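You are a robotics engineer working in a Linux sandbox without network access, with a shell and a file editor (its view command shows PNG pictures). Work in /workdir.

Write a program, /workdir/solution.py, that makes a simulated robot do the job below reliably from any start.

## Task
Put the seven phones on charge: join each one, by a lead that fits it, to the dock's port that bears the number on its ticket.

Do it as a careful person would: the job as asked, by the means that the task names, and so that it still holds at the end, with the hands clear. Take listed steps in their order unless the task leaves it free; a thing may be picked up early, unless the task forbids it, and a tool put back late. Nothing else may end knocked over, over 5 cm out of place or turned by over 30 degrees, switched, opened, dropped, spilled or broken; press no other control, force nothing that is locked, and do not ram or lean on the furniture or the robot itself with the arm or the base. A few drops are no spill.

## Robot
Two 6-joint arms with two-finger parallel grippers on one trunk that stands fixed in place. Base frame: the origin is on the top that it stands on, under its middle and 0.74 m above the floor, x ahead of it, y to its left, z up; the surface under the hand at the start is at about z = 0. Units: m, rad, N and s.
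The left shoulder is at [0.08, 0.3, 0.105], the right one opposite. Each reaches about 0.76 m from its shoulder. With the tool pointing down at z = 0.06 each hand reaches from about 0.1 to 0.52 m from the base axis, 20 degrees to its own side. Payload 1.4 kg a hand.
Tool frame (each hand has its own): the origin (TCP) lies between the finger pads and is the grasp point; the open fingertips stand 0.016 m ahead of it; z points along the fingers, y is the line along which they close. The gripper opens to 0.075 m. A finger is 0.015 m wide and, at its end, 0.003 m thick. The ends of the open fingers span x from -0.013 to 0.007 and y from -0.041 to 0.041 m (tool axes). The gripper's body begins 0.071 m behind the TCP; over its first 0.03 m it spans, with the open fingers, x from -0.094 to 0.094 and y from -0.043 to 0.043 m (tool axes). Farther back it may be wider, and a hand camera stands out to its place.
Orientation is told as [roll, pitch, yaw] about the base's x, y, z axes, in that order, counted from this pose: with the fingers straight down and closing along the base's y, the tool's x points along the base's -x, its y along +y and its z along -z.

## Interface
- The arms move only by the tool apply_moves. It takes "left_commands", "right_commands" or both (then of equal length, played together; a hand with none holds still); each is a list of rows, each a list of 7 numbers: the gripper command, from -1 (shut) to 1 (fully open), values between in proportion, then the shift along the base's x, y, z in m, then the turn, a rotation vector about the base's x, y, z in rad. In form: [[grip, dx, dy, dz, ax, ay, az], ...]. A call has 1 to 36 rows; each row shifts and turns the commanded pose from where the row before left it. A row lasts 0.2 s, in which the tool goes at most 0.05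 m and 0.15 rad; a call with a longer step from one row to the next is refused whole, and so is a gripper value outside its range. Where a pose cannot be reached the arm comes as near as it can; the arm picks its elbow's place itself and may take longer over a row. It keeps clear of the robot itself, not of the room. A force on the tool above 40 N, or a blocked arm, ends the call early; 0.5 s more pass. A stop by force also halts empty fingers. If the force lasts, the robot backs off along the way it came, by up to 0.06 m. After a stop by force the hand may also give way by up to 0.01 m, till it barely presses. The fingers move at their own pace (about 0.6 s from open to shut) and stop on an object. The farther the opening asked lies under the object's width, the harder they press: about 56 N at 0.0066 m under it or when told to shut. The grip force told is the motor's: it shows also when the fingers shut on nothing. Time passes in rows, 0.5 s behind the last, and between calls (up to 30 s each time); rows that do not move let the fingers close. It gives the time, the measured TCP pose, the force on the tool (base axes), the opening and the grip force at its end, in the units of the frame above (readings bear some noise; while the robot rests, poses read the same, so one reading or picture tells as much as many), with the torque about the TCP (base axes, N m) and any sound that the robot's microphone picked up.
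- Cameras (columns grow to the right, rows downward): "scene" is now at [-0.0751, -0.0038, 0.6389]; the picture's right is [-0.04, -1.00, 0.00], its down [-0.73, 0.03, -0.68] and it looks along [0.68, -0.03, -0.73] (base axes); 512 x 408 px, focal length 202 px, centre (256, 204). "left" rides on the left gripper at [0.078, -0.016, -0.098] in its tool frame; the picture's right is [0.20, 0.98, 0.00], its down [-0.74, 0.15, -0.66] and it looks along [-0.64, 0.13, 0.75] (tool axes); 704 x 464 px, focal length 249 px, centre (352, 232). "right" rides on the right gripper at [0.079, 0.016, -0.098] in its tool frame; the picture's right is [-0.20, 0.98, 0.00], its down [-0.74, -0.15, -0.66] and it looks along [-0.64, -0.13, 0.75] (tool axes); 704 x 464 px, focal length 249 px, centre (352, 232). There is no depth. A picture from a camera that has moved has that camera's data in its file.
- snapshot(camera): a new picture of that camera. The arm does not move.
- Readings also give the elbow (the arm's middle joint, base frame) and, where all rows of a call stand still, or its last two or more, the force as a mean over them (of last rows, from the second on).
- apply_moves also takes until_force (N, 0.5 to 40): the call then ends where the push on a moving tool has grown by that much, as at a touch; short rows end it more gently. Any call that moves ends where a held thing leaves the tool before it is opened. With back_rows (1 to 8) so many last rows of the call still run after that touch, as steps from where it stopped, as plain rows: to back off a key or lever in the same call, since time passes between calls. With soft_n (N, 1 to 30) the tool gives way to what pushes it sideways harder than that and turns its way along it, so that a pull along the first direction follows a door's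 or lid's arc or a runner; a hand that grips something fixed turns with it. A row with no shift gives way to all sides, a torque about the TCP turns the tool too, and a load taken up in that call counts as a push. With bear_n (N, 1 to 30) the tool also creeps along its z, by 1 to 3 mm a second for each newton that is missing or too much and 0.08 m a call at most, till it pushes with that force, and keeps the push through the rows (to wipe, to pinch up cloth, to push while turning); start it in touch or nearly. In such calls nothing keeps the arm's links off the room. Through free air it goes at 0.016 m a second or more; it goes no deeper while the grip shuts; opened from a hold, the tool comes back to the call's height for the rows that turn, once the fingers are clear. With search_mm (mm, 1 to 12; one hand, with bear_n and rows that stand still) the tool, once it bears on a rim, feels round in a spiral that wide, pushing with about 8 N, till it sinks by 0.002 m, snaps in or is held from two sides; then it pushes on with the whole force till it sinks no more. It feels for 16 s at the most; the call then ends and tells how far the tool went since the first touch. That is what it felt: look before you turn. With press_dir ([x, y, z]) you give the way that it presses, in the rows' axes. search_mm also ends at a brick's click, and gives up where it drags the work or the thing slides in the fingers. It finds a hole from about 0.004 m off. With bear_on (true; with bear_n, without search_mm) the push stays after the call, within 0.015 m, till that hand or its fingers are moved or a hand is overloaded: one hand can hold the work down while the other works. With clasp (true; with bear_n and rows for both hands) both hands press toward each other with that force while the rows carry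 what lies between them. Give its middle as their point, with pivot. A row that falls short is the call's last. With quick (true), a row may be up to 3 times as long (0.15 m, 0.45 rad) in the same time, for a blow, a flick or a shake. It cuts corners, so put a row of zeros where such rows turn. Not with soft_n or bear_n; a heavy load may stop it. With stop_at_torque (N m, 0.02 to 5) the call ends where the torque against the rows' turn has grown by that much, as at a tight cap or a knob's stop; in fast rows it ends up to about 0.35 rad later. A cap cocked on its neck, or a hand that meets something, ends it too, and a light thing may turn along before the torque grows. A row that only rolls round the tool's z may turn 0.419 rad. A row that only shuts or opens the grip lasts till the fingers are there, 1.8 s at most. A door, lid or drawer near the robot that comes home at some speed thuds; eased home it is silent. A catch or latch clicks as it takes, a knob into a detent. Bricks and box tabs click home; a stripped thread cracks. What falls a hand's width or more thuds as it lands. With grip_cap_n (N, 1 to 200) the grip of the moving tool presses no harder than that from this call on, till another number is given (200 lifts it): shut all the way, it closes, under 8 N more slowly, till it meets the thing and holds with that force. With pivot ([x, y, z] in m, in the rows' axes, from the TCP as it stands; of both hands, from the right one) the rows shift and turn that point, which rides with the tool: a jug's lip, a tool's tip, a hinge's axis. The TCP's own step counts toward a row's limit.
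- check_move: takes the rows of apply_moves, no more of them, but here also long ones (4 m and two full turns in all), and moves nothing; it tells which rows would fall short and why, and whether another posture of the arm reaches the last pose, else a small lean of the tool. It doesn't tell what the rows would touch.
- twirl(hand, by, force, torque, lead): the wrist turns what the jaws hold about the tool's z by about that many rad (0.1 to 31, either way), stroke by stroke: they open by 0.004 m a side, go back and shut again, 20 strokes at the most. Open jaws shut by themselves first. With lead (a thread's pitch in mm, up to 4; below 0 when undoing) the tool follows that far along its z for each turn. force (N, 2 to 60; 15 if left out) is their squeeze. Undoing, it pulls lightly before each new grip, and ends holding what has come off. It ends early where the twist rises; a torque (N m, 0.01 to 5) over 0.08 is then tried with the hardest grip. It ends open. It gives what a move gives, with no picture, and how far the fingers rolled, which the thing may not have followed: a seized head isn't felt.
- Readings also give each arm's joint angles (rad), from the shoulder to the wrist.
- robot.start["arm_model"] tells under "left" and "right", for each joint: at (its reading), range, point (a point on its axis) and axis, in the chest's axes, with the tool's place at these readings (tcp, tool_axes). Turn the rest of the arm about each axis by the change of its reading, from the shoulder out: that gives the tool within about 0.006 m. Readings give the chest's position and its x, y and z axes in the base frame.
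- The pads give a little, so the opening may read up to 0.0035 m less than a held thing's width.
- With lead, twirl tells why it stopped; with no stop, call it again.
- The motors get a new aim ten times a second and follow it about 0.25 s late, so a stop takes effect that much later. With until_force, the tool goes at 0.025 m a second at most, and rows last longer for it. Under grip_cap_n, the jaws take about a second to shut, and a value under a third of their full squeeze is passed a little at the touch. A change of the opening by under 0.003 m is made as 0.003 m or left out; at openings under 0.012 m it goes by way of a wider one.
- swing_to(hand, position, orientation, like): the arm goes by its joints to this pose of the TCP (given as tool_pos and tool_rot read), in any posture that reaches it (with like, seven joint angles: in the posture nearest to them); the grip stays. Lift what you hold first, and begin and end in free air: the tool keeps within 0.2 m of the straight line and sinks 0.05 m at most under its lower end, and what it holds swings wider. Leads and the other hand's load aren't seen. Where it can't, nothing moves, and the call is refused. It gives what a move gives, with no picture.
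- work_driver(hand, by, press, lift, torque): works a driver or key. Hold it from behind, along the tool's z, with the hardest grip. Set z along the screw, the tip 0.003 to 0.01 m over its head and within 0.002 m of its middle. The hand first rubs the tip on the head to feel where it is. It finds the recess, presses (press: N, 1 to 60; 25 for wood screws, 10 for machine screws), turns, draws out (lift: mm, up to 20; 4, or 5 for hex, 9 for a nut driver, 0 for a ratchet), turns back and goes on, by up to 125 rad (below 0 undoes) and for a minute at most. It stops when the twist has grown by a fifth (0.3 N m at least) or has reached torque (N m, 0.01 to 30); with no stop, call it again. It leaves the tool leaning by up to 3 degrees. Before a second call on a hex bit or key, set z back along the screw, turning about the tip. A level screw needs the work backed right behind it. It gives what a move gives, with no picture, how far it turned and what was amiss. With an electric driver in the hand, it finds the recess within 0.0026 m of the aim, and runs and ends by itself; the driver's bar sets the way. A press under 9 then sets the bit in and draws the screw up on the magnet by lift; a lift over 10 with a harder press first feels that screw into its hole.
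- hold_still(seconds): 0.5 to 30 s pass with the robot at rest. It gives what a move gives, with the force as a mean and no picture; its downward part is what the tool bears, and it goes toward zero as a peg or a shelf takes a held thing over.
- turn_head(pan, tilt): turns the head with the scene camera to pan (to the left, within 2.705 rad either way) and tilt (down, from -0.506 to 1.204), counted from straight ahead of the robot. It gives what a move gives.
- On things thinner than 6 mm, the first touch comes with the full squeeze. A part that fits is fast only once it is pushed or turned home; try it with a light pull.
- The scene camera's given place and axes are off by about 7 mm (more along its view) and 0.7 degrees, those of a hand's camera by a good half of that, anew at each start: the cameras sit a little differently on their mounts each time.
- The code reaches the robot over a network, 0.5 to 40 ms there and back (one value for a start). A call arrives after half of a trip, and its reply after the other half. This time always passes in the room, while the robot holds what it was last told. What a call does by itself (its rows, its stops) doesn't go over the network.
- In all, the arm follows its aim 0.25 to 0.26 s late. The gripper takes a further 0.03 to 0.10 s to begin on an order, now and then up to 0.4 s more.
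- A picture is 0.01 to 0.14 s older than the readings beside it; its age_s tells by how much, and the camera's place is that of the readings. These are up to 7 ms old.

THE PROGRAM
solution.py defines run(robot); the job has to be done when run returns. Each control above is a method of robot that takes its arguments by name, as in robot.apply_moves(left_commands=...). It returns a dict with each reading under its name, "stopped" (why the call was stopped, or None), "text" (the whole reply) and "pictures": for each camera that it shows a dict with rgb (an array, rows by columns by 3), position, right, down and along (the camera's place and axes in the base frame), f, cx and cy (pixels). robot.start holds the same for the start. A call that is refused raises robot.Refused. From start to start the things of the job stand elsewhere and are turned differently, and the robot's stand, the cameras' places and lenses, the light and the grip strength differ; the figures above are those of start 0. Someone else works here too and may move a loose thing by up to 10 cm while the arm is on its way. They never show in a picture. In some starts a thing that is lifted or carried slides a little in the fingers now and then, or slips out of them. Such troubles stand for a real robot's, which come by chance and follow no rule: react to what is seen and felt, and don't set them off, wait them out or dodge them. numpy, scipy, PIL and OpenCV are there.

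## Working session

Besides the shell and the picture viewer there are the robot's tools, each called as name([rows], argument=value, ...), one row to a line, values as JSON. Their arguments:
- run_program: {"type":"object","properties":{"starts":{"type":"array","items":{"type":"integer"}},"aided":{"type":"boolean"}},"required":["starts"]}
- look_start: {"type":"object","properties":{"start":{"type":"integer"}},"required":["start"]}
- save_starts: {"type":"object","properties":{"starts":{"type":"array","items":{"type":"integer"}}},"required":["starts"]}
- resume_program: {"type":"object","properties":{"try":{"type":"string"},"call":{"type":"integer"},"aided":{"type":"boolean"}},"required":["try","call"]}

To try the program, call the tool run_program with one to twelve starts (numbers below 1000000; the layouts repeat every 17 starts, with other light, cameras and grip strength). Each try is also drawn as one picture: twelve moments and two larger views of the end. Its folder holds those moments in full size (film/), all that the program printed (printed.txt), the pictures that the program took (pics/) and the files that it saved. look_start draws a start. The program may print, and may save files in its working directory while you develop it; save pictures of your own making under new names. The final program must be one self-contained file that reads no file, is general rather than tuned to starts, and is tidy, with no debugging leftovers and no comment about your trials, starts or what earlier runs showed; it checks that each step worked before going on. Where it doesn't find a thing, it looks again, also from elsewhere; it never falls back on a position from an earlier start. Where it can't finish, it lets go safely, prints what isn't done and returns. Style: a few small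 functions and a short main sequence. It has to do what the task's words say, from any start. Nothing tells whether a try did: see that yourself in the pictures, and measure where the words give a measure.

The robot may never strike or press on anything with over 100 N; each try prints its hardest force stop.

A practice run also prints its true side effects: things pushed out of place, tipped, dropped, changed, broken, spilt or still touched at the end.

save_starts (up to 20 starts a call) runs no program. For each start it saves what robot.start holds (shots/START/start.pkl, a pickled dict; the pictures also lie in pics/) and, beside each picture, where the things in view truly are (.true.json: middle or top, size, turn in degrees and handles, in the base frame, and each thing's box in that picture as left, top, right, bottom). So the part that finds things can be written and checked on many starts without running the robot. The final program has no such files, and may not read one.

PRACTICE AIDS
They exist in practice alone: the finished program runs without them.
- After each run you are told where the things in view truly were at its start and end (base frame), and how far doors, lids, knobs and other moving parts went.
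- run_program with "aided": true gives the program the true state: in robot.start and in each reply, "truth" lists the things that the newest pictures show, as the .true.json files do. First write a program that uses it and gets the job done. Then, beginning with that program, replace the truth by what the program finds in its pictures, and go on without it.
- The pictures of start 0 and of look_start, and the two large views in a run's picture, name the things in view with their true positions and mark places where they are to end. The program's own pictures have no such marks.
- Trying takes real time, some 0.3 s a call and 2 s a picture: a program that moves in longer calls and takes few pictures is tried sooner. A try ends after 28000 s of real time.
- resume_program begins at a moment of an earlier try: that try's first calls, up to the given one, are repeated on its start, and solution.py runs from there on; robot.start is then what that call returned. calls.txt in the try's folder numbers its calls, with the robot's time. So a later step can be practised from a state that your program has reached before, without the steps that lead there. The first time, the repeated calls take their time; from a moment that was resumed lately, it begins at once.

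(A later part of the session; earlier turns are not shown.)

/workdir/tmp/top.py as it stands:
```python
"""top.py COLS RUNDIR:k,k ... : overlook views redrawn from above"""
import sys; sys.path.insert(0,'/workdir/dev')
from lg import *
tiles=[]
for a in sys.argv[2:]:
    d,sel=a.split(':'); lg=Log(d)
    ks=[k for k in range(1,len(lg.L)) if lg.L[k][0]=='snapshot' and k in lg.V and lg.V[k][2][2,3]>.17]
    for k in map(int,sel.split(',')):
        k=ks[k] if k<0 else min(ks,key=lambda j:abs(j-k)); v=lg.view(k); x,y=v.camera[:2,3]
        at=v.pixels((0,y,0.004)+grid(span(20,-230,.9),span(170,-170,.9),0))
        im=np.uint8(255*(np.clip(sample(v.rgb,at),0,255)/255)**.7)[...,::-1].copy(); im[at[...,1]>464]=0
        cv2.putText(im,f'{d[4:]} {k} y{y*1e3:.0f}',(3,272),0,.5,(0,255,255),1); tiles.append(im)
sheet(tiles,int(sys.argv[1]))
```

run_program(starts=[17,21,26,20,22,24,25,27,28,30,31,32], aided=true)

```text
start 17: the program ran to its end; ended at 1844 s after 1434 calls; force stops 0; side effects: none; picture: runs/024_start17/film.png
truly, at the start (base frame, m): white dock lead middle [0.201, 0.233, 0.002]; white wide plug middle [0.306, 0.244, 0.004], turned -95.0 degrees; white slim plug middle [0.303, 0.205, 0.004], turned -95.0 degrees; red dock lead middle [0.295, 0.15, 0.002]; red wide plug middle [0.392, 0.191, 0.004], turned -75.0 degrees; red slim plug middle [0.402, 0.152, 0.004], turned -78.0 degrees; grey dock lead middle [0.301, 0.078, 0.002]; grey wide plug middle [0.402, 0.095, 0.004], turned -88.0 degrees; grey round plug middle [0.409, 0.058, 0.005], turned -96.0 degrees; blue dock lead middle [0.285, -0.004, 0.003]; blue wide plug middle [0.389, 0.017, 0.004], turned -90.0 degrees; blue slim plug middle [0.39, -0.023, 0.004],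 turned -90.0 degrees; black dock lead middle [0.235, -0.04, 0.002]; black wide plug middle [0.336, -0.009, 0.004], turned -84.0 degrees; yellow dock lead middle [0.279, -0.236, 0.003]; yellow wide plug middle [0.359, -0.172, 0.004], turned -71.0 degrees
truly, at the end (base frame, m): white dock lead middle [0.346, 0.234, 0.024]; white wide plug middle [0.45, 0.298, 0.022], turned -90.0 degrees; red dock lead middle [0.347, 0.222, 0.025]; red wide plug middle [0.45, 0.21, 0.022], turned -90.0 degrees; red slim plug middle [0.437, 0.254, 0.064], turned -90.0 degrees; grey dock lead middle [0.361, 0.009, 0.024]; grey wide plug middle [0.45, -0.054, 0.022], turned -90.0 degrees; grey round plug middle [0.439, 0.078, 0.066], turned -90.0 degrees; blue dock lead middle [0.364, 0.025, 0.022]; blue wide plug middle [0.45, 0.122, 0.022], turned -90.0 degrees; blue slim plug middle [0.437, -0.01, 0.064], turned -90.0 degrees; black dock lead middle [0.359, -0.117, 0.013]; black wide plug middle [0.45, -0.23, 0.022], turned -90.0 degrees; black slim plug middle [0.342, -0.102, 0.006], turned 85.0 degrees; yellow dock lead middle [0.364, -0.172, 0.025]; yellow wide plug middle [0.45, -0.142, 0.022], turned -90.0 degrees

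start 21: the program ran to its end; ended at 1369 s after 1138 calls; force stops 0; side effects: none; picture: runs/024_start21/film.png
truly, at the start (base frame, m): white dock lead middle [0.202, 0.233, 0.002]; white wide plug middle [0.305, 0.257, 0.004], turned -88.0 degrees; white slim plug middle [0.307, 0.218, 0.004], turned -88.0 degrees; red dock lead middle [0.315, 0.184, 0.002]; red wide plug middle [0.418, 0.209, 0.004], turned -87.0 degrees; red slim plug middle [0.421, 0.169, 0.004], turned -87.0 degrees; grey dock lead middle [0.293, 0.089, 0.002]; grey wide plug middle [0.399, 0.087, 0.004], turned -102.0 degrees; grey round plug middle [0.393, 0.048, 0.005], turned -102.0 degrees; blue dock lead middle [0.273, -0.058, 0.004]; blue wide plug middle [0.346, 0.02, 0.004], turned -56.0 degrees; blue slim plug middle [0.378, -0.029, 0.004], turned -65.0 degrees; black dock lead middle [0.309, -0.062, 0.002]; black wide plug middle [0.413, -0.086, 0.004], turned -114.0 degrees; black slim plug middle [0.397, -0.122, 0.004], turned -111.0 degrees; yellow dock lead middle [0.236, -0.228, 0.002]
truly, at the end (base frame, m): white dock lead middle [0.346, 0.234, 0.025]; white wide plug middle [0.45, 0.298, 0.022], turned -90.0 degrees; red dock lead middle [0.347, 0.226, 0.025]; red wide plug middle [0.45, 0.21, 0.022], turned -90.0 degrees; red slim plug middle [0.437, 0.254, 0.064], turned -90.0 degrees; grey dock lead middle [0.362, 0.018, 0.028]; grey wide plug middle [0.45, -0.054, 0.022], turned -90.0 degrees; grey round plug middle [0.439, 0.078, 0.067], turned -90.0 degrees; blue dock lead middle [0.348, 0.058, 0.02]; blue wide plug middle [0.449, 0.122, 0.022], turned -90.0 degrees; blue slim plug middle [0.437, -0.01, 0.064], turned -90.0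 degrees; black dock lead middle [0.355, -0.168, 0.034]; black wide plug middle [0.45, -0.23, 0.022], turned -90.0 degrees; black slim plug middle [0.437, -0.098, 0.064], turned -90.0 degrees; yellow dock lead middle [0.343, -0.16, 0.023]; yellow wide plug middle [0.45, -0.142, 0.022], turned -90.0 degrees

start 26: the program ran to its end; ended at 1930 s after 1529 calls; force stops 0; side effects: none; picture: runs/024_start26/film.png
truly, at the start (base frame, m): white dock lead middle [0.246, 0.172, 0.002]; white wide plug middle [0.349, 0.201, 0.004], turned -86.0 degrees; white slim plug middle [0.352, 0.161, 0.004], turned -86.0 degrees; red dock lead middle [0.254, 0.093, 0.002]; red wide plug middle [0.359, 0.078, 0.004], turned -109.0 degrees; red slim plug middle [0.346, 0.039, 0.004], turned -110.0 degrees; grey dock lead middle [0.32, 0.095, 0.003]; grey wide plug middle [0.426, 0.092, 0.004], turned -104.0 degrees; grey round plug middle [0.419, 0.052, 0.005], turned -101.0 degrees; blue dock lead middle [0.255, -0.084, 0.002]; blue wide plug middle [0.36, -0.096, 0.004], turned -108.0 degrees; blue slim plug middle [0.349, -0.134, 0.004], turned -108.0 degrees; black dock lead middle [0.324, -0.244, 0.003]; black wide plug middle [0.411, -0.189, 0.004], turned -72.0 degrees; black slim plug middle [0.431, -0.225, 0.004], turned -73.0 degrees; yellow dock lead middle [0.233, -0.206, 0.002]
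truly, at the end (base frame, m): white dock lead middle [0.346, 0.134, 0.024]; white wide plug middle [0.45, 0.198, 0.022], turned -90.0 degrees; white slim plug middle [0.437, 0.066, 0.064], turned -90.0 degrees; red dock lead middle [0.348, 0.12, 0.026]; red wide plug middle [0.45, 0.11, 0.022], turned -90.0 degrees; red slim plug middle [0.437, 0.154, 0.065], turned -90.0 degrees; grey dock lead middle [0.362, -0.06, 0.017]; grey wide plug middle [0.387, -0.151, 0.008], turned 151.0 degrees; grey round plug middle [0.439, -0.022, 0.066], turned -89.0 degrees; blue dock lead middle [0.34, -0.026, 0.009]; blue wide plug middle [0.45, 0.022, 0.022], turned -90.0 degrees; blue slim plug middle [0.425, -0.105, 0.004], turned -93.0 degrees; black dock lead middle [0.36, -0.277, 0.021]; black wide plug middle [0.449, -0.33, 0.022], turned -89.0 degrees; black slim plug middle [0.437, -0.198, 0.064], turned -90.0 degrees; yellow dock lead middle [0.363, -0.286, 0.017]

start 20: the program ran to its end; ended at 1082 s after 915 calls; force stops 0; side effects: none; picture: runs/024_start20/film.png
truly, at the start (base frame, m): white dock lead middle [0.27, 0.379, 0.002]; white wide plug middle [0.374, 0.356, 0.004], turned -114.0 degrees; white slim plug middle [0.359, 0.319, 0.004], turned -114.0 degrees; red dock lead middle [0.219, 0.219, 0.002]; red wide plug middle [0.325, 0.226, 0.004], turned -97.0 degrees; red slim plug middle [0.321, 0.186, 0.004], turned -97.0 degrees; grey dock lead middle [0.31, 0.159, 0.002]; grey wide plug middle [0.416, 0.138, 0.004], turned -128.0 degrees; grey round plug middle [0.393, 0.105, 0.005], turned -128.0 degrees; blue dock lead middle [0.317, 0.012, 0.002]; blue wide plug middle [0.417, 0.049, 0.004], turned -80.0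 degrees; blue slim plug middle [0.421, 0.01, 0.004], turned -81.0 degrees; black dock lead middle [0.305, -0.046, 0.002]; black wide plug middle [0.41, -0.033, 0.004], turned -92.0 degrees; black slim plug middle [0.408, -0.073, 0.004], turned -96.0 degrees; yellow dock lead middle [0.254, -0.146, 0.002]
truly, at the end (base frame, m): white dock lead middle [0.346, 0.284, 0.024]; white wide plug middle [0.45, 0.348, 0.022], turned -90.0 degrees; red dock lead middle [0.347, 0.273, 0.025]; red wide plug middle [0.449, 0.26, 0.022], turned -90.0 degrees; red slim plug middle [0.437, 0.304, 0.065], turned -90.0 degrees; grey dock lead middle [0.36, 0.067, 0.027]; grey wide plug middle [0.45, -0.004, 0.022], turned -90.0 degrees; grey round plug middle [0.439, 0.128, 0.067], turned -90.0 degrees; blue dock lead middle [0.348, 0.108, 0.021]; blue wide plug middle [0.449, 0.172, 0.022], turned -90.0 degrees; blue slim plug middle [0.437, 0.04, 0.064], turned -90.0 degrees; black dock lead middle [0.355, -0.119, 0.035]; black wide plug middle [0.45, -0.18, 0.022], turned -90.0 degrees; black slim plug middle [0.437, -0.048, 0.064], turned -90.0 degrees; yellow dock lead middle [0.343, -0.11, 0.023]; yellow wide plug middle [0.45, -0.092, 0.022], turned -90.0 degrees

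start 22: the program ran to its end; ended at 1632 s after 1334 calls; force stops 0; side effects: none; picture: runs/024_start22/film.png
truly, at the start (base frame, m): white dock lead middle [0.237, 0.263, 0.002]; white wide plug middle [0.341, 0.241, 0.004], turned -113.0 degrees; white slim plug middle [0.326, 0.204, 0.004], turned -113.0 degrees; red dock lead middle [0.303, 0.123, 0.002]; red wide plug middle [0.404, 0.154, 0.004], turned -84.0 degrees; red slim plug middle [0.409, 0.115, 0.004], turned -84.0 degrees; grey dock lead middle [0.263, 0.008, 0.002]; grey wide plug middle [0.361, 0.049, 0.004], turned -78.0 degrees; blue dock lead middle [0.33, -0.077, 0.002]; blue wide plug middle [0.423, -0.026, 0.004], turned -72.0 degrees; blue slim plug middle [0.435, -0.064, 0.004], turned -73.0 degrees; black dock lead middle [0.272, -0.201, 0.002]; black wide plug middle [0.362, -0.145, 0.004], turned -69.0 degrees; black slim plug middle [0.377, -0.182, 0.004], turned -69.0 degrees; yellow dock lead middle [0.302, -0.295, 0.003]; yellow wide plug middle [0.392, -0.241, 0.004], turned -67.0 degrees
truly, at the end (base frame, m): white dock lead middle [0.346, 0.184, 0.024]; white wide plug middle [0.45, 0.248, 0.022], turned -90.0 degrees; white slim plug middle [0.437, 0.116, 0.064], turned -90.0 degrees; red dock lead middle [0.347, 0.171, 0.026]; red wide plug middle [0.45, 0.16, 0.022], turned -90.0 degrees; red slim plug middle [0.437, 0.204, 0.064], turned -90.0 degrees; grey dock lead middle [0.36, -0.035, 0.026]; grey wide plug middle [0.45, -0.104, 0.022], turned -90.0 degrees; grey round plug middle [0.439, 0.028, 0.067], turned -90.0 degrees; blue dock lead middle [0.348, 0.007, 0.022]; blue wide plug middle [0.45, 0.072, 0.022], turned -90.0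 degrees; blue slim plug middle [0.437, -0.06, 0.064], turned -90.0 degrees; black dock lead middle [0.357, -0.215, 0.026]; black wide plug middle [0.45, -0.28, 0.022], turned -90.0 degrees; black slim plug middle [0.437, -0.148, 0.065], turned -90.0 degrees; yellow dock lead middle [0.343, -0.206, 0.024]

start 24: the program ran to its end; ended at 1501 s after 1180 calls; force stops 0; side effects: none; picture: runs/024_start24/film.png
truly, at the start (base frame, m): white dock lead middle [0.26, 0.204, 0.002]; white wide plug middle [0.359, 0.244, 0.004], turned -79.0 degrees; white slim plug middle [0.367, 0.204, 0.004], turned -79.0 degrees; red dock lead middle [0.273, 0.106, 0.002]; red wide plug middle [0.371, 0.148, 0.004], turned -75.0 degrees; red slim plug middle [0.378, 0.108, 0.004], turned -78.0 degrees; grey dock lead middle [0.252, 0.033, 0.002]; grey wide plug middle [0.354, 0.034, 0.004], turned -98.0 degrees; blue dock lead middle [0.292, -0.1, 0.002]; blue wide plug middle [0.385, -0.049, 0.004], turned -72.0 degrees; blue slim plug middle [0.398, -0.087, 0.004], turned -73.0 degrees; black dock lead middle [0.318, -0.192, 0.002]; black wide plug middle [0.404, -0.131, 0.004], turned -66.0 degrees; black slim plug middle [0.421, -0.167, 0.004], turned -66.0 degrees; yellow dock lead middle [0.26, -0.283, 0.003]; yellow wide plug middle [0.359, -0.243, 0.004], turned -78.0 degrees
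truly, at the end (base frame, m): white dock lead middle [0.346, 0.184, 0.024]; white wide plug middle [0.45, 0.248, 0.022], turned -90.0 degrees; red dock lead middle [0.347, 0.171, 0.026]; red wide plug middle [0.45, 0.16, 0.022], turned -90.0 degrees; red slim plug middle [0.437, 0.204, 0.064], turned -90.0 degrees; grey dock lead middle [0.37, -0.027, 0.035]; grey wide plug middle [0.45, -0.104, 0.022], turned -90.0 degrees; grey round plug middle [0.439, 0.028, 0.067], turned -89.0 degrees; blue dock lead middle [0.351, 0.011, 0.019]; blue wide plug middle [0.45, 0.072, 0.022], turned -90.0 degrees; blue slim plug middle [0.437, -0.06, 0.065], turned -90.0 degrees; black dock lead middle [0.356, -0.216, 0.027]; black wide plug middle [0.45, -0.28, 0.022], turned -90.0 degrees; black slim plug middle [0.437, -0.148, 0.064], turned -90.0 degrees; yellow dock lead middle [0.354, -0.237, 0.018]; yellow wide plug middle [0.45, -0.192, 0.022], turned -90.0 degrees

start 25: the program ran to its end; ended at 1277 s after 1080 calls; force stops 0; side effects: none; picture: runs/024_start25/film.png
truly, at the start (base frame, m): white dock lead middle [0.279, 0.327, 0.002]; white wide plug middle [0.374, 0.374, 0.004], turned -75.0 degrees; white slim plug middle [0.385, 0.335, 0.004], turned -75.0 degrees; red dock lead middle [0.265, 0.25, 0.002]; red wide plug middle [0.362, 0.292, 0.004], turned -78.0 degrees; red slim plug middle [0.371, 0.253, 0.004], turned -78.0 degrees; grey dock lead middle [0.255, 0.147, 0.002]; grey wide plug middle [0.353, 0.187, 0.004], turned -79.0 degrees; grey round plug middle [0.363, 0.148, 0.005], turned -79.0 degrees; blue dock lead middle [0.323, 0.103, 0.002]; blue wide plug middle [0.431, 0.105, 0.004], turned -114.0 degrees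; blue slim plug middle [0.416, 0.068, 0.004], turned -114.0 degrees; black dock lead middle [0.265, -0.029, 0.002]; black wide plug middle [0.362, 0.013, 0.004], turned -78.0 degrees; yellow dock lead middle [0.3, -0.142, 0.002]; yellow wide plug middle [0.396, -0.098, 0.004], turned -76.0 degrees
truly, at the end (base frame, m): white dock lead middle [0.346, 0.334, 0.024]; white wide plug middle [0.45, 0.398, 0.022], turned -90.0 degrees; white slim plug middle [0.437, 0.266, 0.064], turned -91.0 degrees; red dock lead middle [0.347, 0.321, 0.025]; red wide plug middle [0.45, 0.31, 0.022], turned -90.0 degrees; red slim plug middle [0.437, 0.354, 0.064], turned -90.0 degrees; grey dock lead middle [0.36, 0.112, 0.026]; grey wide plug middle [0.45, 0.046, 0.022], turned -90.0 degrees; grey round plug middle [0.439, 0.178, 0.066], turned -90.0 degrees; blue dock lead middle [0.419, 0.11, 0.027]; blue wide plug middle [0.45, 0.222, 0.022], turned -90.0 degrees; blue slim plug middle [0.437, 0.09, 0.065], turned -90.0 degrees; black dock lead middle [0.356, -0.065, 0.026]; black wide plug middle [0.45, -0.13, 0.022], turned -90.0 degrees; black slim plug middle [0.437, 0.002, 0.065], turned -90.0 degrees; yellow dock lead middle [0.343, -0.056, 0.024]

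start 27: the program ran to its end; ended at 1918 s after 1426 calls; force stops 0; side effects: none; picture: runs/024_start27/film.png
truly, at the start (base frame, m): white dock lead middle [0.243, 0.174, 0.002]; white wide plug middle [0.315, 0.252, 0.004], turned -54.0 degrees; white slim plug middle [0.339, 0.22, 0.004], turned -54.0 degrees; red dock lead middle [0.273, 0.106, 0.002]; red wide plug middle [0.354, 0.174, 0.004], turned -61.0 degrees; red slim plug middle [0.374, 0.14, 0.004], turned -61.0 degrees; grey dock lead middle [0.325, 0.018, 0.003]; grey wide plug middle [0.422, 0.061, 0.004], turned -78.0 degrees; grey round plug middle [0.432, 0.022, 0.005], turned -76.0 degrees; blue dock lead middle [0.259, -0.045, 0.002]; blue wide plug middle [0.33, 0.036, 0.007], turned -55.0 degrees; blue slim plug middle [0.365, -0.017, 0.004], turned -64.0 degrees; black dock lead middle [0.327, -0.109, 0.002]; black wide plug middle [0.423, -0.064, 0.004], turned -76.0 degrees; black slim plug middle [0.433, -0.103, 0.004], turned -76.0 degrees; yellow dock lead middle [0.264, -0.168, 0.002]
truly, at the end (base frame, m): white dock lead middle [0.346, 0.233, 0.024]; white wide plug middle [0.449, 0.298, 0.022], turned -88.0 degrees; white slim plug middle [0.437, 0.166, 0.064], turned -90.0 degrees; red dock lead middle [0.346, 0.224, 0.025]; red wide plug middle [0.449, 0.21, 0.022], turned -90.0 degrees; red slim plug middle [0.437, 0.254, 0.065], turned -90.0 degrees; grey dock lead middle [0.339, 0.046, 0.027]; grey wide plug middle [0.389, -0.049, 0.01], turned -144.0 degrees; grey round plug middle [0.439, 0.078, 0.066], turned -90.0 degrees; blue dock lead middle [0.347, 0.066, 0.007]; blue wide plug middle [0.449, 0.122, 0.022], turned -89.0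 degrees; blue slim plug middle [0.438, -0.016, 0.005], turned -98.0 degrees; black dock lead middle [0.331, -0.184, 0.02]; black wide plug middle [0.45, -0.23, 0.022], turned -90.0 degrees; black slim plug middle [0.389, -0.093, 0.007], turned -157.0 degrees; yellow dock lead middle [0.343, -0.172, 0.022]

start 28: the program ran to its end; ended at 1966 s after 860 calls; force stops 2, the hardest at 40 N; side effects: none; picture: runs/024_start28/film.png
truly, at the start (base frame, m): white dock lead middle [0.278, 0.266, 0.002]; white wide plug middle [0.383, 0.289, 0.004], turned -87.0 degrees; white slim plug middle [0.382, 0.248, 0.004], turned -92.0 degrees; red dock lead middle [0.32, 0.207, 0.002]; red wide plug middle [0.428, 0.209, 0.004], turned -99.0 degrees; red slim plug middle [0.417, 0.171, 0.004], turned -99.0 degrees; grey dock lead middle [0.281, 0.116, 0.002]; grey wide plug middle [0.387, 0.11, 0.004], turned -105.0 degrees; grey round plug middle [0.379, 0.07, 0.005], turned -105.0 degrees; blue dock lead middle [0.252, -0.018, 0.003]; blue wide plug middle [0.358, -0.003, 0.004], turned -92.0 degrees; blue slim plug middle [0.355, -0.041, 0.004], turned -94.0 degrees; black dock lead middle [0.325, -0.045, 0.002]; black wide plug middle [0.43, -0.062, 0.004], turned -113.0 degrees; black slim plug middle [0.416, -0.1, 0.004], turned -111.0 degrees; yellow dock lead middle [0.253, -0.15, 0.002]
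truly, at the end (base frame, m): white dock lead middle [0.346, 0.234, 0.025]; white wide plug middle [0.449, 0.298, 0.022], turned -90.0 degrees; white slim plug middle [0.437, 0.166, 0.064], turned -90.0 degrees; red dock lead middle [0.346, 0.225, 0.026]; red wide plug middle [0.45, 0.21, 0.022], turned -90.0 degrees; red slim plug middle [0.437, 0.254, 0.065], turned -90.0 degrees; grey dock lead middle [0.28, 0.056, 0.003]; grey wide plug middle [0.384, 0.046, 0.005], turned -98.0 degrees; grey round plug middle [0.38, 0.069, 0.005], turned -79.0 degrees; blue dock lead middle [0.346, 0.058, 0.026]; blue wide plug middle [0.45, 0.122, 0.022], turned -90.0 degrees; blue slim plug middle [0.437, -0.01, 0.065], turned -90.0 degrees; black dock lead middle [0.33, -0.042, 0.002]; black wide plug middle [0.435, -0.069, 0.004], turned -113.0 degrees; black slim plug middle [0.416, -0.1, 0.004], turned -111.0 degrees; yellow dock lead middle [0.245, -0.17, 0.003]

start 30: the program ran to its end; ended at 1846 s after 1406 calls; force stops 0; side effects: none; picture: runs/024_start30/film.png
truly, at the start (base frame, m): white dock lead middle [0.257, 0.336, 0.003]; white wide plug middle [0.354, 0.379, 0.004], turned -81.0 degrees; white slim plug middle [0.363, 0.339, 0.004], turned -78.0 degrees; red dock lead middle [0.241, 0.313, 0.004]; red wide plug middle [0.346, 0.294, 0.004], turned -112.0 degrees; red slim plug middle [0.33, 0.256, 0.004], turned -108.0 degrees; grey dock lead middle [0.325, 0.189, 0.002]; grey wide plug middle [0.415, 0.244, 0.004], turned -69.0 degrees; grey round plug middle [0.431, 0.208, 0.005], turned -69.0 degrees; blue dock lead middle [0.263, 0.044, 0.003]; blue wide plug middle [0.358, 0.095, 0.004], turned -73.0 degrees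; black dock lead middle [0.267, 0.016, 0.005]; black wide plug middle [0.372, 0.008, 0.004], turned -105.0 degrees; yellow dock lead middle [0.295, -0.123, 0.002]; yellow wide plug middle [0.387, -0.07, 0.004], turned -71.0 degrees; yellow round plug middle [0.402, -0.107, 0.005], turned -71.0 degrees
truly, at the end (base frame, m): white dock lead middle [0.347, 0.333, 0.023]; white wide plug middle [0.45, 0.398, 0.022], turned -90.0 degrees; red dock lead middle [0.347, 0.332, 0.024]; red wide plug middle [0.449, 0.31, 0.022], turned -90.0 degrees; red slim plug middle [0.437, 0.354, 0.065], turned -90.0 degrees; grey dock lead middle [0.358, 0.114, 0.03]; grey wide plug middle [0.45, 0.046, 0.022], turned -90.0 degrees; grey round plug middle [0.439, 0.178, 0.066], turned 8.0 degrees; blue dock lead middle [0.372, 0.119, 0.023]; blue wide plug middle [0.45, 0.222, 0.022], turned -90.0 degrees; blue slim plug middle [0.437, 0.09, 0.064], turned -90.0 degrees; black dock lead middle [0.368, -0.031, 0.026]; black wide plug middle [0.45, -0.13, 0.022], turned 90.0 degrees; black slim plug middle [0.437, 0.002, 0.064], turned 90.0 degrees; yellow dock lead middle [0.345, -0.059, 0.02]; yellow wide plug middle [0.45, -0.042, 0.022], turned -90.0 degrees

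start 31: the program ran to its end; ended at 1936 s after 1534 calls; force stops 0; side effects: none; picture: runs/024_start31/film.png
truly, at the start (base frame, m): white dock lead middle [0.263, 0.324, 0.002]; white wide plug middle [0.368, 0.308, 0.004], turned -110.0 degrees; white slim plug middle [0.355, 0.27, 0.004], turned -110.0 degrees; red dock lead middle [0.208, 0.172, 0.003]; red wide plug middle [0.309, 0.214, 0.004], turned -78.0 degrees; red slim plug middle [0.311, 0.168, 0.004], turned -80.0 degrees; grey dock lead middle [0.32, 0.169, 0.002]; grey wide plug middle [0.426, 0.17, 0.004], turned -100.0 degrees; grey round plug middle [0.421, 0.13, 0.005], turned -99.0 degrees; blue dock lead middle [0.259, -0.018, 0.002]; blue wide plug middle [0.345, 0.043, 0.004], turned -65.0 degrees; blue slim plug middle [0.363, 0.007, 0.004], turned -66.0 degrees; black dock lead middle [0.3, -0.101, 0.002]; black wide plug middle [0.39, -0.045, 0.004], turned -69.0 degrees; black slim plug middle [0.405, -0.082, 0.004], turned -69.0 degrees; yellow dock lead middle [0.318, -0.192, 0.003]
truly, at the end (base frame, m): white dock lead middle [0.346, 0.284, 0.024]; white wide plug middle [0.45, 0.348, 0.022], turned -90.0 degrees; red dock lead middle [0.347, 0.274, 0.026]; red wide plug middle [0.45, 0.26, 0.022], turned -90.0 degrees; red slim plug middle [0.437, 0.304, 0.065], turned -90.0 degrees; grey dock lead middle [0.338, 0.089, 0.027]; grey wide plug middle [0.385, -0.006, 0.009], turned -126.0 degrees; grey round plug middle [0.439, 0.128, 0.067], turned -90.0 degrees; blue dock lead middle [0.345, 0.113, 0.022]; blue wide plug middle [0.45, 0.172, 0.022], turned -90.0 degrees; blue slim plug middle [0.435, 0.042, 0.064], turned -101.0 degrees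; black dock lead middle [0.339, -0.147, 0.014]; black wide plug middle [0.45, -0.18, 0.022], turned -90.0 degrees; black slim plug middle [0.391, -0.05, 0.007], turned -62.0 degrees; yellow dock lead middle [0.35, -0.134, 0.017]; yellow wide plug middle [0.449, -0.092, 0.021], turned -90.0 degrees

start 32: the program ran to its end; ended at 1087 s after 910 calls; force stops 0; side effects: none; picture: runs/024_start32/film.png
truly, at the start (base frame, m): white dock lead middle [0.282, 0.287, 0.002]; white wide plug middle [0.388, 0.288, 0.004], turned -100.0 degrees; white slim plug middle [0.381, 0.249, 0.004], turned -101.0 degrees; red dock lead middle [0.325, 0.197, 0.002]; red wide plug middle [0.431, 0.194, 0.004], turned -103.0 degrees; red slim plug middle [0.423, 0.155, 0.004], turned -103.0 degrees; grey dock lead middle [0.299, 0.072, 0.002]; grey wide plug middle [0.402, 0.096, 0.004], turned -88.0 degrees; grey round plug middle [0.406, 0.056, 0.005], turned -88.0 degrees; blue dock lead middle [0.317, -0.044, 0.002]; blue wide plug middle [0.397, 0.01, 0.004], turned -50.0 degrees; blue slim plug middle [0.423, -0.02, 0.004], turned -50.0 degrees; black dock lead middle [0.291, -0.096, 0.002]; black wide plug middle [0.392, -0.064, 0.004], turned -83.0 degrees; black slim plug middle [0.398, -0.103, 0.004], turned -83.0 degrees; yellow dock lead middle [0.31, -0.257, 0.002]
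truly, at the end (base frame, m): white dock lead middle [0.346, 0.234, 0.024]; white wide plug middle [0.45, 0.298, 0.022], turned -90.0 degrees; white slim plug middle [0.437, 0.166, 0.064], turned -90.0 degrees; red dock lead middle [0.347, 0.221, 0.026]; red wide plug middle [0.45, 0.21, 0.022], turned -90.0 degrees; red slim plug middle [0.437, 0.254, 0.065], turned -90.0 degrees; grey dock lead middle [0.363, 0.019, 0.025]; grey wide plug middle [0.45, -0.054, 0.022], turned -90.0 degrees; grey round plug middle [0.439, 0.078, 0.066], turned -90.0 degrees; blue dock lead middle [0.35, 0.064, 0.021]; blue wide plug middle [0.45, 0.122, 0.022], turned -90.0 degrees; blue slim plug middle [0.437, -0.01, 0.064], turned -90.0 degrees; black dock lead middle [0.355, -0.167, 0.034]; black wide plug middle [0.45, -0.23, 0.022], turned -90.0 degrees; black slim plug middle [0.437, -0.098, 0.064], turned -90.0 degrees; yellow dock lead middle [0.344, -0.154, 0.023]
```

```bash
cd /workdir; python tmp/sum.py 024 -q
```

```text
024_start17 END 13 in 1434 1844s 23:whitW(-142,254,-5)y0.4 p2 OK | 77:whitS(-133,193,-52)P lay-84,262 | redW+ 131:redS(-47,161,-5)P lay-84,134 | whitS+ 186:redS(-60,118,-28)y0.4 OK | blueW+ 271:blacW(-113,3,2)Ptug66 lay-131,44 | blueS+ yellW+ yellR+ 415:greeW(-107,-260,-95)y0.4 w0.7z3.8 | 432:greeW(-94,-270,-75)y0.4 lay-88,-310 p7 | 528:greeS(-100,-350,-62)P lay-84,-353 | greeW+ greeS+ blacW+ 682:blacS(-57,-178,-55) w5.9z3.6 lay-114,-92 EDGE LAG30 | 703:blacS(-133,-157,-67) w6.3z4.9 lay-129,-90 EDGE | 727:blacS(-110,-124,-28) w5.9z4.3 lay-129,-89 EDGE | 745:blacS(-102,-107,-13) w5.9z3.5 lay-129,-88 EDGE | 763:blacS(-115,-112,-22)y-0.4 w5.9z4.9 lay-129,-87 EDGE | 782:greyW(-46,100,-2)tug46 lay-111,42 | 799:greyW(-63,43,-5) !845blk p2 OK | 851:greyR(-51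,70,58)y-0.4 OK | 903:blacS(-120,-126,-45) w5.9z4.8 lay-133,-112 EDGE | 929:blacS(-124,-130,-52)y-0.4 w5.9z5.3 lay-129,-89 EDGE | 949:blacS(-103,-108,-25)y-0.4 w5.9z4.8 lay-129,-89 EDGE | 973:blacS(-106,-95,-13) w5.9z3.5 lay-129,-90 EDGE | 995:blacS(-112,-107,-22)y-0.4t0.45 w6.3z3.6 lay-129,-87 EDGE | 1015:blacS(-106,-95,-15)y-0.4 w5.9z3.5 lay-99,39 EDGE !1029reach LAG24 | 1035:blacS(-102,-86,-10)y-0.4 w5.9z4.9 lay-129,-90 EDGE | 1055:blacS(-103,-100,-17)y-0.4 w5.9z3.6 lay-121,-95 EDGE | 1079:blacS(-106,-103,-28)y0.4 w5.9z3.2 lay-129,-86 EDGE | 1099:blacS(-110,-100,-17)tug42 w3.0z5.0 lay-152,-89 | 1117:blacS(-109,-86,5) w5.9z3.4 lay-129,-89 EDGE | 1133:blacS(-104,-85,7) w5.9z3.0 lay-84,45 EDGE !1146reach LAG40 | 1152:blacS(-99,-79,10)y-0.4 w5.9z3.6 lay-129,-88 EDGE | 1170:blacS(-103,-84,2) w5.9z3.1 lay-84,48 EDGE !1185reach LAG36 | 1195:blacS(-107,-70,7) w5.9z3.1 lay-129,-89 EDGE | cc1245:cwhitW !1257blk | cc1294:cgreeW !1306blk | ccccccc
024_start20 END 14 in 915 1082s 23:whitS(-92,276,-23)P lay-84,264 | whitW+ redW+ 116:redS(-126,140,-30)P w0.0z3.3 | 133:redS(-103,133,-58)P lay-129,65 | whitS+ redS+ blueW+ blueS+ 315:blacS(-44,-112,-5)P lay-114,-92 | yellW+ yellR+ 406:greeS(-53,-303,8)P lay-84,-351 | greeW+ greeS+ 505:blacW(-64,-72,-15) !541blk OK | blacS+ greyW+ greyR+ ccccccccc824:cwhitS !836blk | cccc
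024_start21 END 14 in 1138 1369s 23:whitW(-144,268,2) n3.0/t2.2 n3.0/t1.8 n2.8/t1.8 lay-88,307 | whitW+ 103:whitS(-135,223,-35)P lay-84,264 | 126:redW(-32,220,5) !160blk p3 OK | 181:redS(-32,179,0)P lay-84,132 | whitS+ 245:redS(-60,123,-32)y0.4 !325blk p7 OK | blueW+ blueS+ 426:blacS(-56,-115,-20)P lay-114,-89 | 447:blacS(-81,-108,-22)P lay-114,-90 | 465:yellW(-127,-154,23) !505blk p2 OK | 510:yellR(-76,-229,-43) !540blk OK | 545:greeS(-51,-282,7)P lay-84,-353 | greeW+ greeS+ blacW+ 698:blacS(-90,-94,60) p3 OK | greyW+ 838:greyR(-23,47,35)tug52y-0.4 lay-117,78 | greyR+ cccccc994:cblueW !1006blk | ccccccc
024_start22 END 14 in 1334 1632s whitW+ 62:whitS(-103,217,-47)P lay-84,263 | redW+ 123:redS(-41,174,-2)P lay-84,135 | whitS+ 180:redS(-58,127,-30)y0.4 OK | 222:greyW(-89,111,13)P w14.8z5.2 lay-88,94 | blueW+ blueS+ 316:blacS(-75,-119,22)P lay-84,-54 | yellW+ yellR+ 407:greeS(-39,-335,-20)P lay-84,-352 | greeW+ greeS+ blacW+ 548:blacS(-112,-81,70) lay-84,-88 LAG25 p7 | 676:blacS(-20,-88,22) w6.1z5.7 lay-81,-87 EDGE | 696:blacS(-61,-82,43) w12.8z3.1 | 709:blacS(-58,-82,47) w12.8z3.2 | 722:blacS(-54,-83,47)tug42y0.4t0.45 w0.0z2.1 | greyW+ 781:greyR(-32,63,45)y-0.4 OK | 819:blacS(-66,-82,55) w12.8z3.7 | 836:blacS(-62,-75,50)tug42y-0.4t0.45 w0.0z2.5 | 849:blacS(-70,-75,50) w12.1z3.3 | 862:blacS(-69,-74,50)tug42y-0.4 w0.0z3.4 | 875:blacS(-74,-71,55)t0.45 w12.4z2.3 | 892:blacS(-69,-69,55)t0.1 w13.1z1.4 | 905:blacS(-68,-69,55)t0.45 w0.0z14.6 | 922:blacS(-71,-65,47) w6.1z3.3 lay-84,-89 EDGE | 944:blacS(-54,-89,37)y0.4 w12.8z2.8 | 957:blacS(-54,-84,47)y0.4t0.45 w12.8z1.8 | 970:blacS(-57,-78,58)y-0.4 w12.8z3.1 | 983:blacS(-50,-84,45) w5.9z3.4 lay-84,-88 EDGE | 1003:blacS(-56,-89,52) w0.0z4.3 | 1024:blacS(-54,-77,43) w5.9z3.1 lay-84,-88 EDGE | blacS+ cccccccccccccc
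024_start24 END 14 in 1180 1501s 23:whitW(-90,306,13) w14.7z4.9 OK | 64:whitS(-50,236,-23)P lay-84,265 | redW+ 116:redS(-49,148,-23)P lay-84,134 | whitS+ 171:redS(-60,122,-32)y0.4 OK | blueW+ blueS+ 301:blacS(-31,-103,25)P lay-129,-68 | 319:yellW(-91,-181,13) p3 OK | yellR+ 411:greeS(-107,-310,-52)P lay-84,-264 SWEEP | 455:greeW(-36,-231,-32) lay-88,-308 p7 | 549:greeS(-39,-303,-28)P lay-84,-352 | greeW+ greeS+ 663:blacW(-104,-83,-5) w14.4z10.3 lay-88,-90 | blacW+ blacS+ 764:greyW(-94,93,-10) w15.0z6.1 lay-88,82 | greyW+ 839:greyR(-18,21,25)tug62 w0.0z3.3 | 861:greyR(-9,21,23)tug72y0.4 w0.0z3.4 | 874:greyR(-19,39,40)tug72y-0.4t0.45 lay-137,58 | greyR+ cccccccccccccc
024_start25 END 14 in 1080 1277s whitW+ 60:whitS(-49,231,-23)P lay-84,263 | redW+ 113:redS(-57,141,-28)P lay-84,131 | whitS+ 171:redS(-57,120,-30)y0.4 OK | 213:blueW(-19,13,-22) !242blk p2 OK | blueS+ 303:blacS(-80,-114,13)P lay-84,-45 | yellW+ yellR+ 394:greeS(-62,-324,30)P lay-84,-352 | 410:greeW(-81,-290,28) lay-88,-308 p7 | greeW+ greeS+ blacW+ blacS+ greyW+ 779:greyR(-98,44,85)y-0.4 lay-84,88 | 800:greyR(-72,100,55) n2.8/t0.1 OK | ccccccccc988:cwhitS !1000blk | cccc
024_start26 END 12 in 1529 1930s whitW+ 64:greyW(-24,200,-13)P lay-88,91 | 82:whitS(-50,231,-23)P lay-84,263 | 100:whitS(-49,244,-22)P lay-84,262 | redW+ 151:greyR(-38,163,0)P lay-129,69 | whitS+ redS+ 264:blueW(-90,12,-17) p7 OK | blueS+ 407:yellR(-118,-137,-10)P lay-84,-174 | 424:blacS(-22,-113,17)P lay-84,-53 | 441:yellW(-105,-80,17) w14.8z6.9 lay-88,-134 | 462:yellW(-70,-132,0) !489blk !513blk p4 OK | 538:yellR(-11,-177,8) !570blk !584blk p2 OK | 589:greeS(-41,-296,-13)P lay-114,-267 | greeW+ 643:greeS(-29,-272,40)tug82 w0.0z3.7 | 656:greeS(-25,-270,40)tug42t0.45 lay-107,-262 | greeS+ 715:blacW(-35,-60,25) !751blk !769blk p2 OK | 776:blacS(-157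,-85,105) !806blk OK | 817:greyW(-102,49,-8) w0.0z12.0 | 834:greyW(-97,51,-5) LAG59 lay-88,-45 | 865:greyW(-59,-51,-13) n7.2/t2.3 n6.2/t1.4 n6.2/t2.3 lay-85,-46 | 896:greyW(-57,-48,-5) w16.9z3.5 | 915:greyW(-58,-47,-7) w16.6z3.7 | 928:greyR(-44,70,43)y-0.4 OK | 963:greyW(-60,-44,-15) w7.6z4.2 lay-88,-46 EDGE | 979:greyW(-87,-65,-47) w0.0z4.0 | 992:greyW(-103,-84,-53)y0.4 w7.2z7.1 lay-88,-43 EDGE | 1011:greyW(-79,-61,-40) n9.0/t4.1 n8.0/t4.3 n8.2/t4.0 lay-88,-43 | 1038:greyW(-63,-47,-22) w7.9z4.3 lay-85,-46 EDGE | 1060:greyW(-75,-59,-37) w15.5z3.8 n7.0/t4.3 n6.8/t4.1 n6.8/t4.3 lay-88,-43 | 1088:greyW(-63,-48,-23) w7.9z4.7 lay-85,-44 EDGE | 1108:greyW(-86,-65,-45)y0.4 w7.6z4.3 lay-88,-46 EDGE | 1124:greyW(-77,-38,165)y3.1 w7.2z3.2 lay-133,-47 EDGE STUCK | 1147:greyW(-133,-35,96) !1148reach w6.8z3.0 lay-88,-46 EDGE | 1171:greyW(-80,-44,36)tug56t0.45 w0.0z4.0 | 1190:greyW(-81,-43,39)tug86t0.45 w0.0z4.1 | 1209:greyW(-80,-43,37)tug56 w0.0z4.3 | 1230:greyW(-81,-43,38)tug46y0.4 w0.0z4.1 | 1247:greyW(-80,-43,37)tug46y-0.4 w0.0z3.6 | 1258:cblacW !1269blk | cc1307:cyellW !1319blk | cccccccc1456:cblueS MISSING SWEEP | 1503:blueS(-72,38,-13) !1509pop w3.6z5.7
024_start27 END 12 in 1426 1918s 23:whitW(-134,266,35) !54blk OK | 59:whitS(-82,205,-43)P lay-84,262 | 77:whitS(-51,243,-23)P lay-84,264 | 93:redW(-97,189,30) !121blk OK | whitS+ redS+ 210:blueW(-119,51,32) w14.9z6.1 lay-88,102 | blueW+ blueS+ yellW+ 345:yellR(-90,-213,-23) !379reach OK | 382:greeS(-31,-284,-15)P lay-84,-264 | greeW+ greeS+ blacW+ 529:blacS(-18,-108,15)tug42 lay-107,-89 | 546:blacS(-70,-73,28) w6.0z3.2 lay-84,-88 EDGE | 562:blacS(-54,-78,32)y-0.4 w6.2z2.7 lay-84,-90 EDGE | 578:blacS(-53,-86,23) w6.0z3.0 lay-84,-88 EDGE | 594:blacS(-53,-81,28) w6.0z3.3 lay-84,-87 EDGE | 611:greyW(-10,69,-22)y0.4 lay-88,-43 p1 | 673:greyW(-77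,-40,105)y-0.4 w0.0z3.7 | 688:greyW(-54,-43,-47)y0.4 w0.0z10.8 | 705:greyW(-56,-46,-47) lay-88,-44 SWEEP p7 | 833:greyW NOTFOUND | 835:greyR(-10,38,2)tug42 lay-107,88 | greyR+ 888:blacS(-58,-76,32)y-0.4 w6.2z3.0 lay-84,-90 EDGE | 908:blacS(-55,-84,22)y-0.4 w6.2z3.1 lay-84,-87 EDGE | 924:blacS(-67,-72,32)tug42 lay-107,-86 | 944:blacS(-63,-78,20) w6.0z3.2 lay-84,-86 EDGE | 964:blacS(-55,-82,20)y-0.4 w6.0z2.9 lay-84,-88 EDGE | 988:greyW(-69,-20,-81)tug46y0.4 lay-111,-44 | 1011:greyW(-63,-20,-75)y0.4 !1020pop w0.0z3.2 | 1028:greyW(-73,-33,-55)y0.4 w0.0z2.7 | 1041:greyW(-85,-49,-55)y0.4 w0.0z3.6 | 1060:greyW(-80,-72,-45)y0.4 w7.4z3.1 lay-88,-43 EDGE | 1078:blacS(-60,-80,21)y-0.4 w6.0z3.1 lay-84,-87 EDGE | 1096:blacS(-60,-77,22) w6.2z3.0 lay-84,-90 EDGE | 1112:blacS(-52,-82,21)y0.4 w6.2z3.5 lay-84,-88 EDGE | 1128:blacS(-59,-80,20)y0.4 w6.2z3.3 lay-84,-88 EDGE | 1144:blacS(-60,-78,21) w6.2z2.9 lay-84,-87 EDGE | 1162:greyW(-48,-41,-37)tug66 w0.0z3.4 | 1179:greyW(-55,-37,-37) w16.3z3.2 | 1194:greyW(-48,-40,-40)tug56 w0.0z3.1 | 1212:greyW(-54,-37,-35) w1.0z2.9 | 1226:greyW(-52,-47,-53)tug56 w0.0z3.3 | 1241:blacS(-57,-82,20) w6.2z3.2 lay-84,-87 EDGE | 1257:blacS(-50,-80,25) w6.2z2.9 lay-84,-86 EDGE | 1273:blacS(-59,-81,20) w6.0z3.2 lay-84,-89 EDGE | 1289:blacS(-58,-84,17)y-0.4 w6.0z3.0 lay-84,-89 EDGE | 1311:blacS(-59,-81,20) w6.2z3.2 lay-84,-89 EDGE | 1327:greyW(-58,-48,-54)y0.4 w16.6z3.1 | 1342:greyW(-47,-42,-45)tug46y0.4 w0.0z3.1 | 1356:greyW(-54,-46,-53)tug46y-0.4t0.45 w0.0z2.7 | 1370:greyW(-54,-45,-55)tug56t0.45 w0.0z2.4 | 1385:greyW(-57,-44,-58)tug46 w0.0z3.2 | c
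024_start28 END 6 in 860 1966s whitW+ 65:whitS(-39,238,-17)P lay-84,264 | 83:whitS(-54,242,-25)P lay-84,262 | redW+ 148:redS(-25,176,-2)P lay-114,56 | whitS+ redS+ 252:greyW(-63,118,-13)P lay-88,53 | blueW+ 309:blueS(-99,-39,-53) w11.0z6.9 lay-84,5 | 331:blueS(-71,-5,-32) w0.0z12.2 | 348:blueS(-84,-17,-43) w11.0z5.1 OK | 389:yellW(-95,-173,-28) w0.0z13.7 | 406:yellW(-92,-171,-23)y-0.4 w0.0z13.0 | 423:yellW(-93,-170,-23) w0.0z11.2 | 440:yellW(-95,-173,-22)tug66t0.45 w0.0z7.1 | 457:yellW(-97,-175,-17)y0.4 !469FORCE w11.9z11.8 | 480:yellW(-102,-202,-28)Py-0.4 w0.0z12.8 | 503:yellW(-102,-202,-28)P w0.0z13.0 SWEEP | 552:yellR NOTFOUND SWEEP""" | 688:yellR NOTFOUND | 690:greeW(-14,-309,-10) w0.0z12.6 | 709:greeW(-16,-324,-15)y0.4 !721FORCE w21.7z13.3 | 726:greeW(-12,-309,0)tug56 w0.0z16.2 | 749:greeW(-17,-318,10) w0.0z12.4 | 766:greeW(-12,-335,5) w0.0z12.2 SWEEP | 815:greeS NOTFOUND SWEEP | 849:greeS NOTFOUND
024_start30 END 14 in 1406 1846s 23:whitW(-95,290,10) !51blk !67blk p2 OK | 72:whitS(-54,224,-20)P lay-84,264 | redW+ 126:greyW(-35,157,20)P lay-88,65 | whitS+ 188:redS(-100,106,-55) !223blk OK | 228:blueW(-92,7,15) !260blk OK | blueS+ yellW+ yellR+ greeW+ greeS+ 458:blacW(-104,-68,-100)y0.4 w0.0z8.0 | 475:blacW(-106,-78,-88)y0.4 LAG25 lay-103,-223 | blacW+ 550:blacS(-30,-100,-52)y0.4 !561left LAG22 lay-84,-89 | 568:blacS(-42,-100,-60)y0.4 OK | 612:greyW(-63,66,0) !629pop n5.5/t-0.0 n6.0/t-0.5 n11.0/t-0.3 lay-88,-43 | 654:greyW(-64,-49,-10) w0.0z11.1 | 675:greyW(-53,-41,-7)tug46 lay-111,82 | 699:greyW(-55,83,13) w15.9z4.2 | 714:greyW(-50,85,15) w0.0z11.8 | 733:greyW(-33,65,10)Py-0.4 lay-118,44 | 752:greyW(-70,85,30)P lay-88,46 | 768:greyR(-12,35,23)tug82 lay-147,83 SWEEP | 823:greyR(-97,73,-140)y0.4t0.1 w0.0z9.4 | 840:greyR(-77,85,32)tug52t0.45 lay-117,80 SWEEP | 888:greyR(-86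,-64,15) w0.0z3.6 SWEEP | 935:greyR(-143,54,28)tug42t0.1 lay-107,45 | 958:greyW(-12,127,5)tug46 lay-126,91 | greyW+ 1017:greyR(-42,71,43)y-0.4 OK | cccccc1153:cblueW MISSING | blueW+ ccccccccccc
024_start31 END 12 in 1534 1936s 23:whitW(-81,265,-20) !55blk p2 OK | 78:whitS(-85,207,-45)P lay-84,264 | redW+ whitS+ 173:redS(-117,113,-50) !209blk p2 OK | 230:greyW(-50,132,174)PNOGRASP | 232:greyW(-25,128,-10)Py0.4 lay-103,72 | blueW+ blueS+ 327:blacS(-47,-119,20)P lay-129,-72 | yellW+ 386:yellR(-20,-198,30)y-0.4 OK | 423:greeS(-78,-306,-25)P lay-84,-263 | greeW+ 491:greeS(-15,-297,0)tug82 lay-147,-246 | greeS+ 552:blacW(-99,-92,2) w14.8z7.8 lay-88,-45 | blacW+ blacS+ 668:greyW(-68,66,-8) w16.5z3.0 | 681:greyW(-66,62,-13)tug86 lay-151,44 | 697:greyW(-65,54,7) n3.0/t2.3 n3.3/t1.9 n3.3/t3.1 lay-88,-42 | 726:greyW(-57,-47,-22) lay-85,-44 p7 | 827:greyW(-50,-57,-25)y0.4 n6.2/t2.1 n6.2/t2.6 n6.2/t2.9 lay-88,-46 | greyR+ 888:greyW(-57,-52,-25)y0.4 w7.5z2.9 lay-85,-54 EDGE | 911:greyW(-82,-71,-55)y0.4 w16.8z3.6 | 926:greyW(-72,-65,-40)y0.4 w7.5z3.7 lay-88,-45 EDGE | 944:greyW(-76,-61,-55) w17.4z3.5 | 961:greyW(-68,-61,-45)tug46t0.45 w0.0z1.7 | 978:greyW(-85,-60,-50)y0.4 w7.5z3.0 lay-88,-43 EDGE | 995:greyW(-74,-61,-52)t0.45 w7.5z2.7 lay-88,-43 EDGE | 1012:greyW(-67,-59,-40)tug46y0.4 lay-111,-42 | 1029:greyW(-79,-66,-47)y0.4 w7.5z3.2 lay-103,-53 EDGE | 1046:greyW(-109,-75,-67) w16.5z3.4 | 1060:greyW(-105,-74,-62)y0.4 w15.7z3.8 n10.0/t5.1 n8.8/t5.8 n9.2/t5.1 lay-88,-43 | 1084:greyW(-59,-50,-25) w7.8z4.9 lay-85,-44 EDGE | 1106:greyW(-63,-45,-30)t0.45 w7.5z2.6 lay-88,-44 EDGE !1119pop | 1132:greyW(-61,-44,-21) w7.5z3.1 lay-88,-42 EDGE | 1158:greyW(-58,-46,-20) w7.5z3.0 lay-88,-44 EDGE | cccccc1278:cblacS MISSING | 1296:blacS(-48,-102,47) w0.0z3.1 | 1319:blacS(-46,-94,35)y-0.4 lay-84,-86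 p7 | 1421:blacS(-71,-84,45) w11.3z5.1 n2.8/t-0.5 n2.8/t0.4 n2.8/t-0.4 lay-81,-88 p7
024_start32 END 14 in 910 1087s 23:whitW(-62,296,-10) !52blk OK | 59:whitS(-56,241,-25)P lay-84,263 | redW+ 112:redS(-31,162,-8)P lay-114,132 | whitS+ redS+ 212:greyW(-48,106,2)P lay-88,90 | blueW+ blueS+ yellW+ yellR+ 395:greeS(-81,-291,25)P lay-84,-350 | greeW+ greeS+ blacW+ blacS+ greyW+ 627:greyR(-19,53,35)y-0.4 OK | cccccccccccccc
```

```bash
cd /workdir; cp p1.py tmp/p1_024.py; cp p2.py tmp/p2_024.py; for s in 1 2 3 4 5 6 7 8 10 11; do echo -n "$s: "; grep -e ' == ' -e SEATED runs/020_start$s/printed.txt | awk '/==/{printf " %s%s%s", substr($4,1,4), toupper(substr($5,1,1)), ($6=="park"?"p":"")} /SEATED/{printf "+"}' | sed 's/whit[WS]p*+* //g; s/red[WS]p*+* //g'; echo; done; python tmp/top.py 4 024_start17:-2 024_start27:-3,-2 024_start26:-3,-2 024_start31:-3,-2 024_start32:-3,-2 024_start20:-3,-2 024_start28:-2
```

```text
1:  greeS+ yellR+ blacS+ blueS blueS blueS blueS greyR+ greeW greeW+ blacW blacW blacW blacW greyW greyW+ blueW blueW blueW blueW yellW yellW yellW yellW+ blueS+
2:  greeS+ yellR+ blueS blueS blacS blueS blueS blacS blacS blacS greyR+ greeW greeW+ blacW blacW blueW blueW blueW blueW+ greyW greyW+ blacW blacW redW
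3:  greeS+ yellR+ blacS+ blueS+ greyR+ greeW greeW greeW greeW blacW blacW+ yellW yellW+ greyW greyW+ blueW blueW+ whitW
4:  greeS+ yellR+ blacS+ blueS+ greyR+ greeW greeW+ blacW blacW blacW+ yellW yellW yellW+ greyW greyW greyW greyW blueW blueW+ greyW+
5:  greeS+ yellR+ blacS+ blueS+ greyR+ greeW greeW+ blacW blacW+ yellW yellW+ greyW greyW+ blueW blueW blueW blueW+ whitW+
6:  greeS+ yellR+ blacS+ blueS+ greyR greyR greyR greyR redS
7:  greeS+ yellR+ blacS+ blueS+ greyR+ greeW greeW+ blacW blacW+ yellW yellW yellW yellW greyW greyW+ blueW blueW+ yellW yellW yellW yellW yellW yellW yellW+
8:  greeS+ yellR+ blacS+ blueS+ greyR+ greeW greeW+ yellW yellW yellW+ blacW blacW+ greyW greyW+ blueW blueW+ whitW+
10:  greeS+ yellR+ blacS+ blueS+ greyR greyR greyR+ greeW greeW+ blacW blacW+ yellW yellW+ greyW greyW+ blueW+ whitW+
11:  greeS+ yellR yellR+ blacS+ blueS blueS+ greyR+ greeW greeW greeW greeW blacW blacW blacW blacW yellW yellW
```

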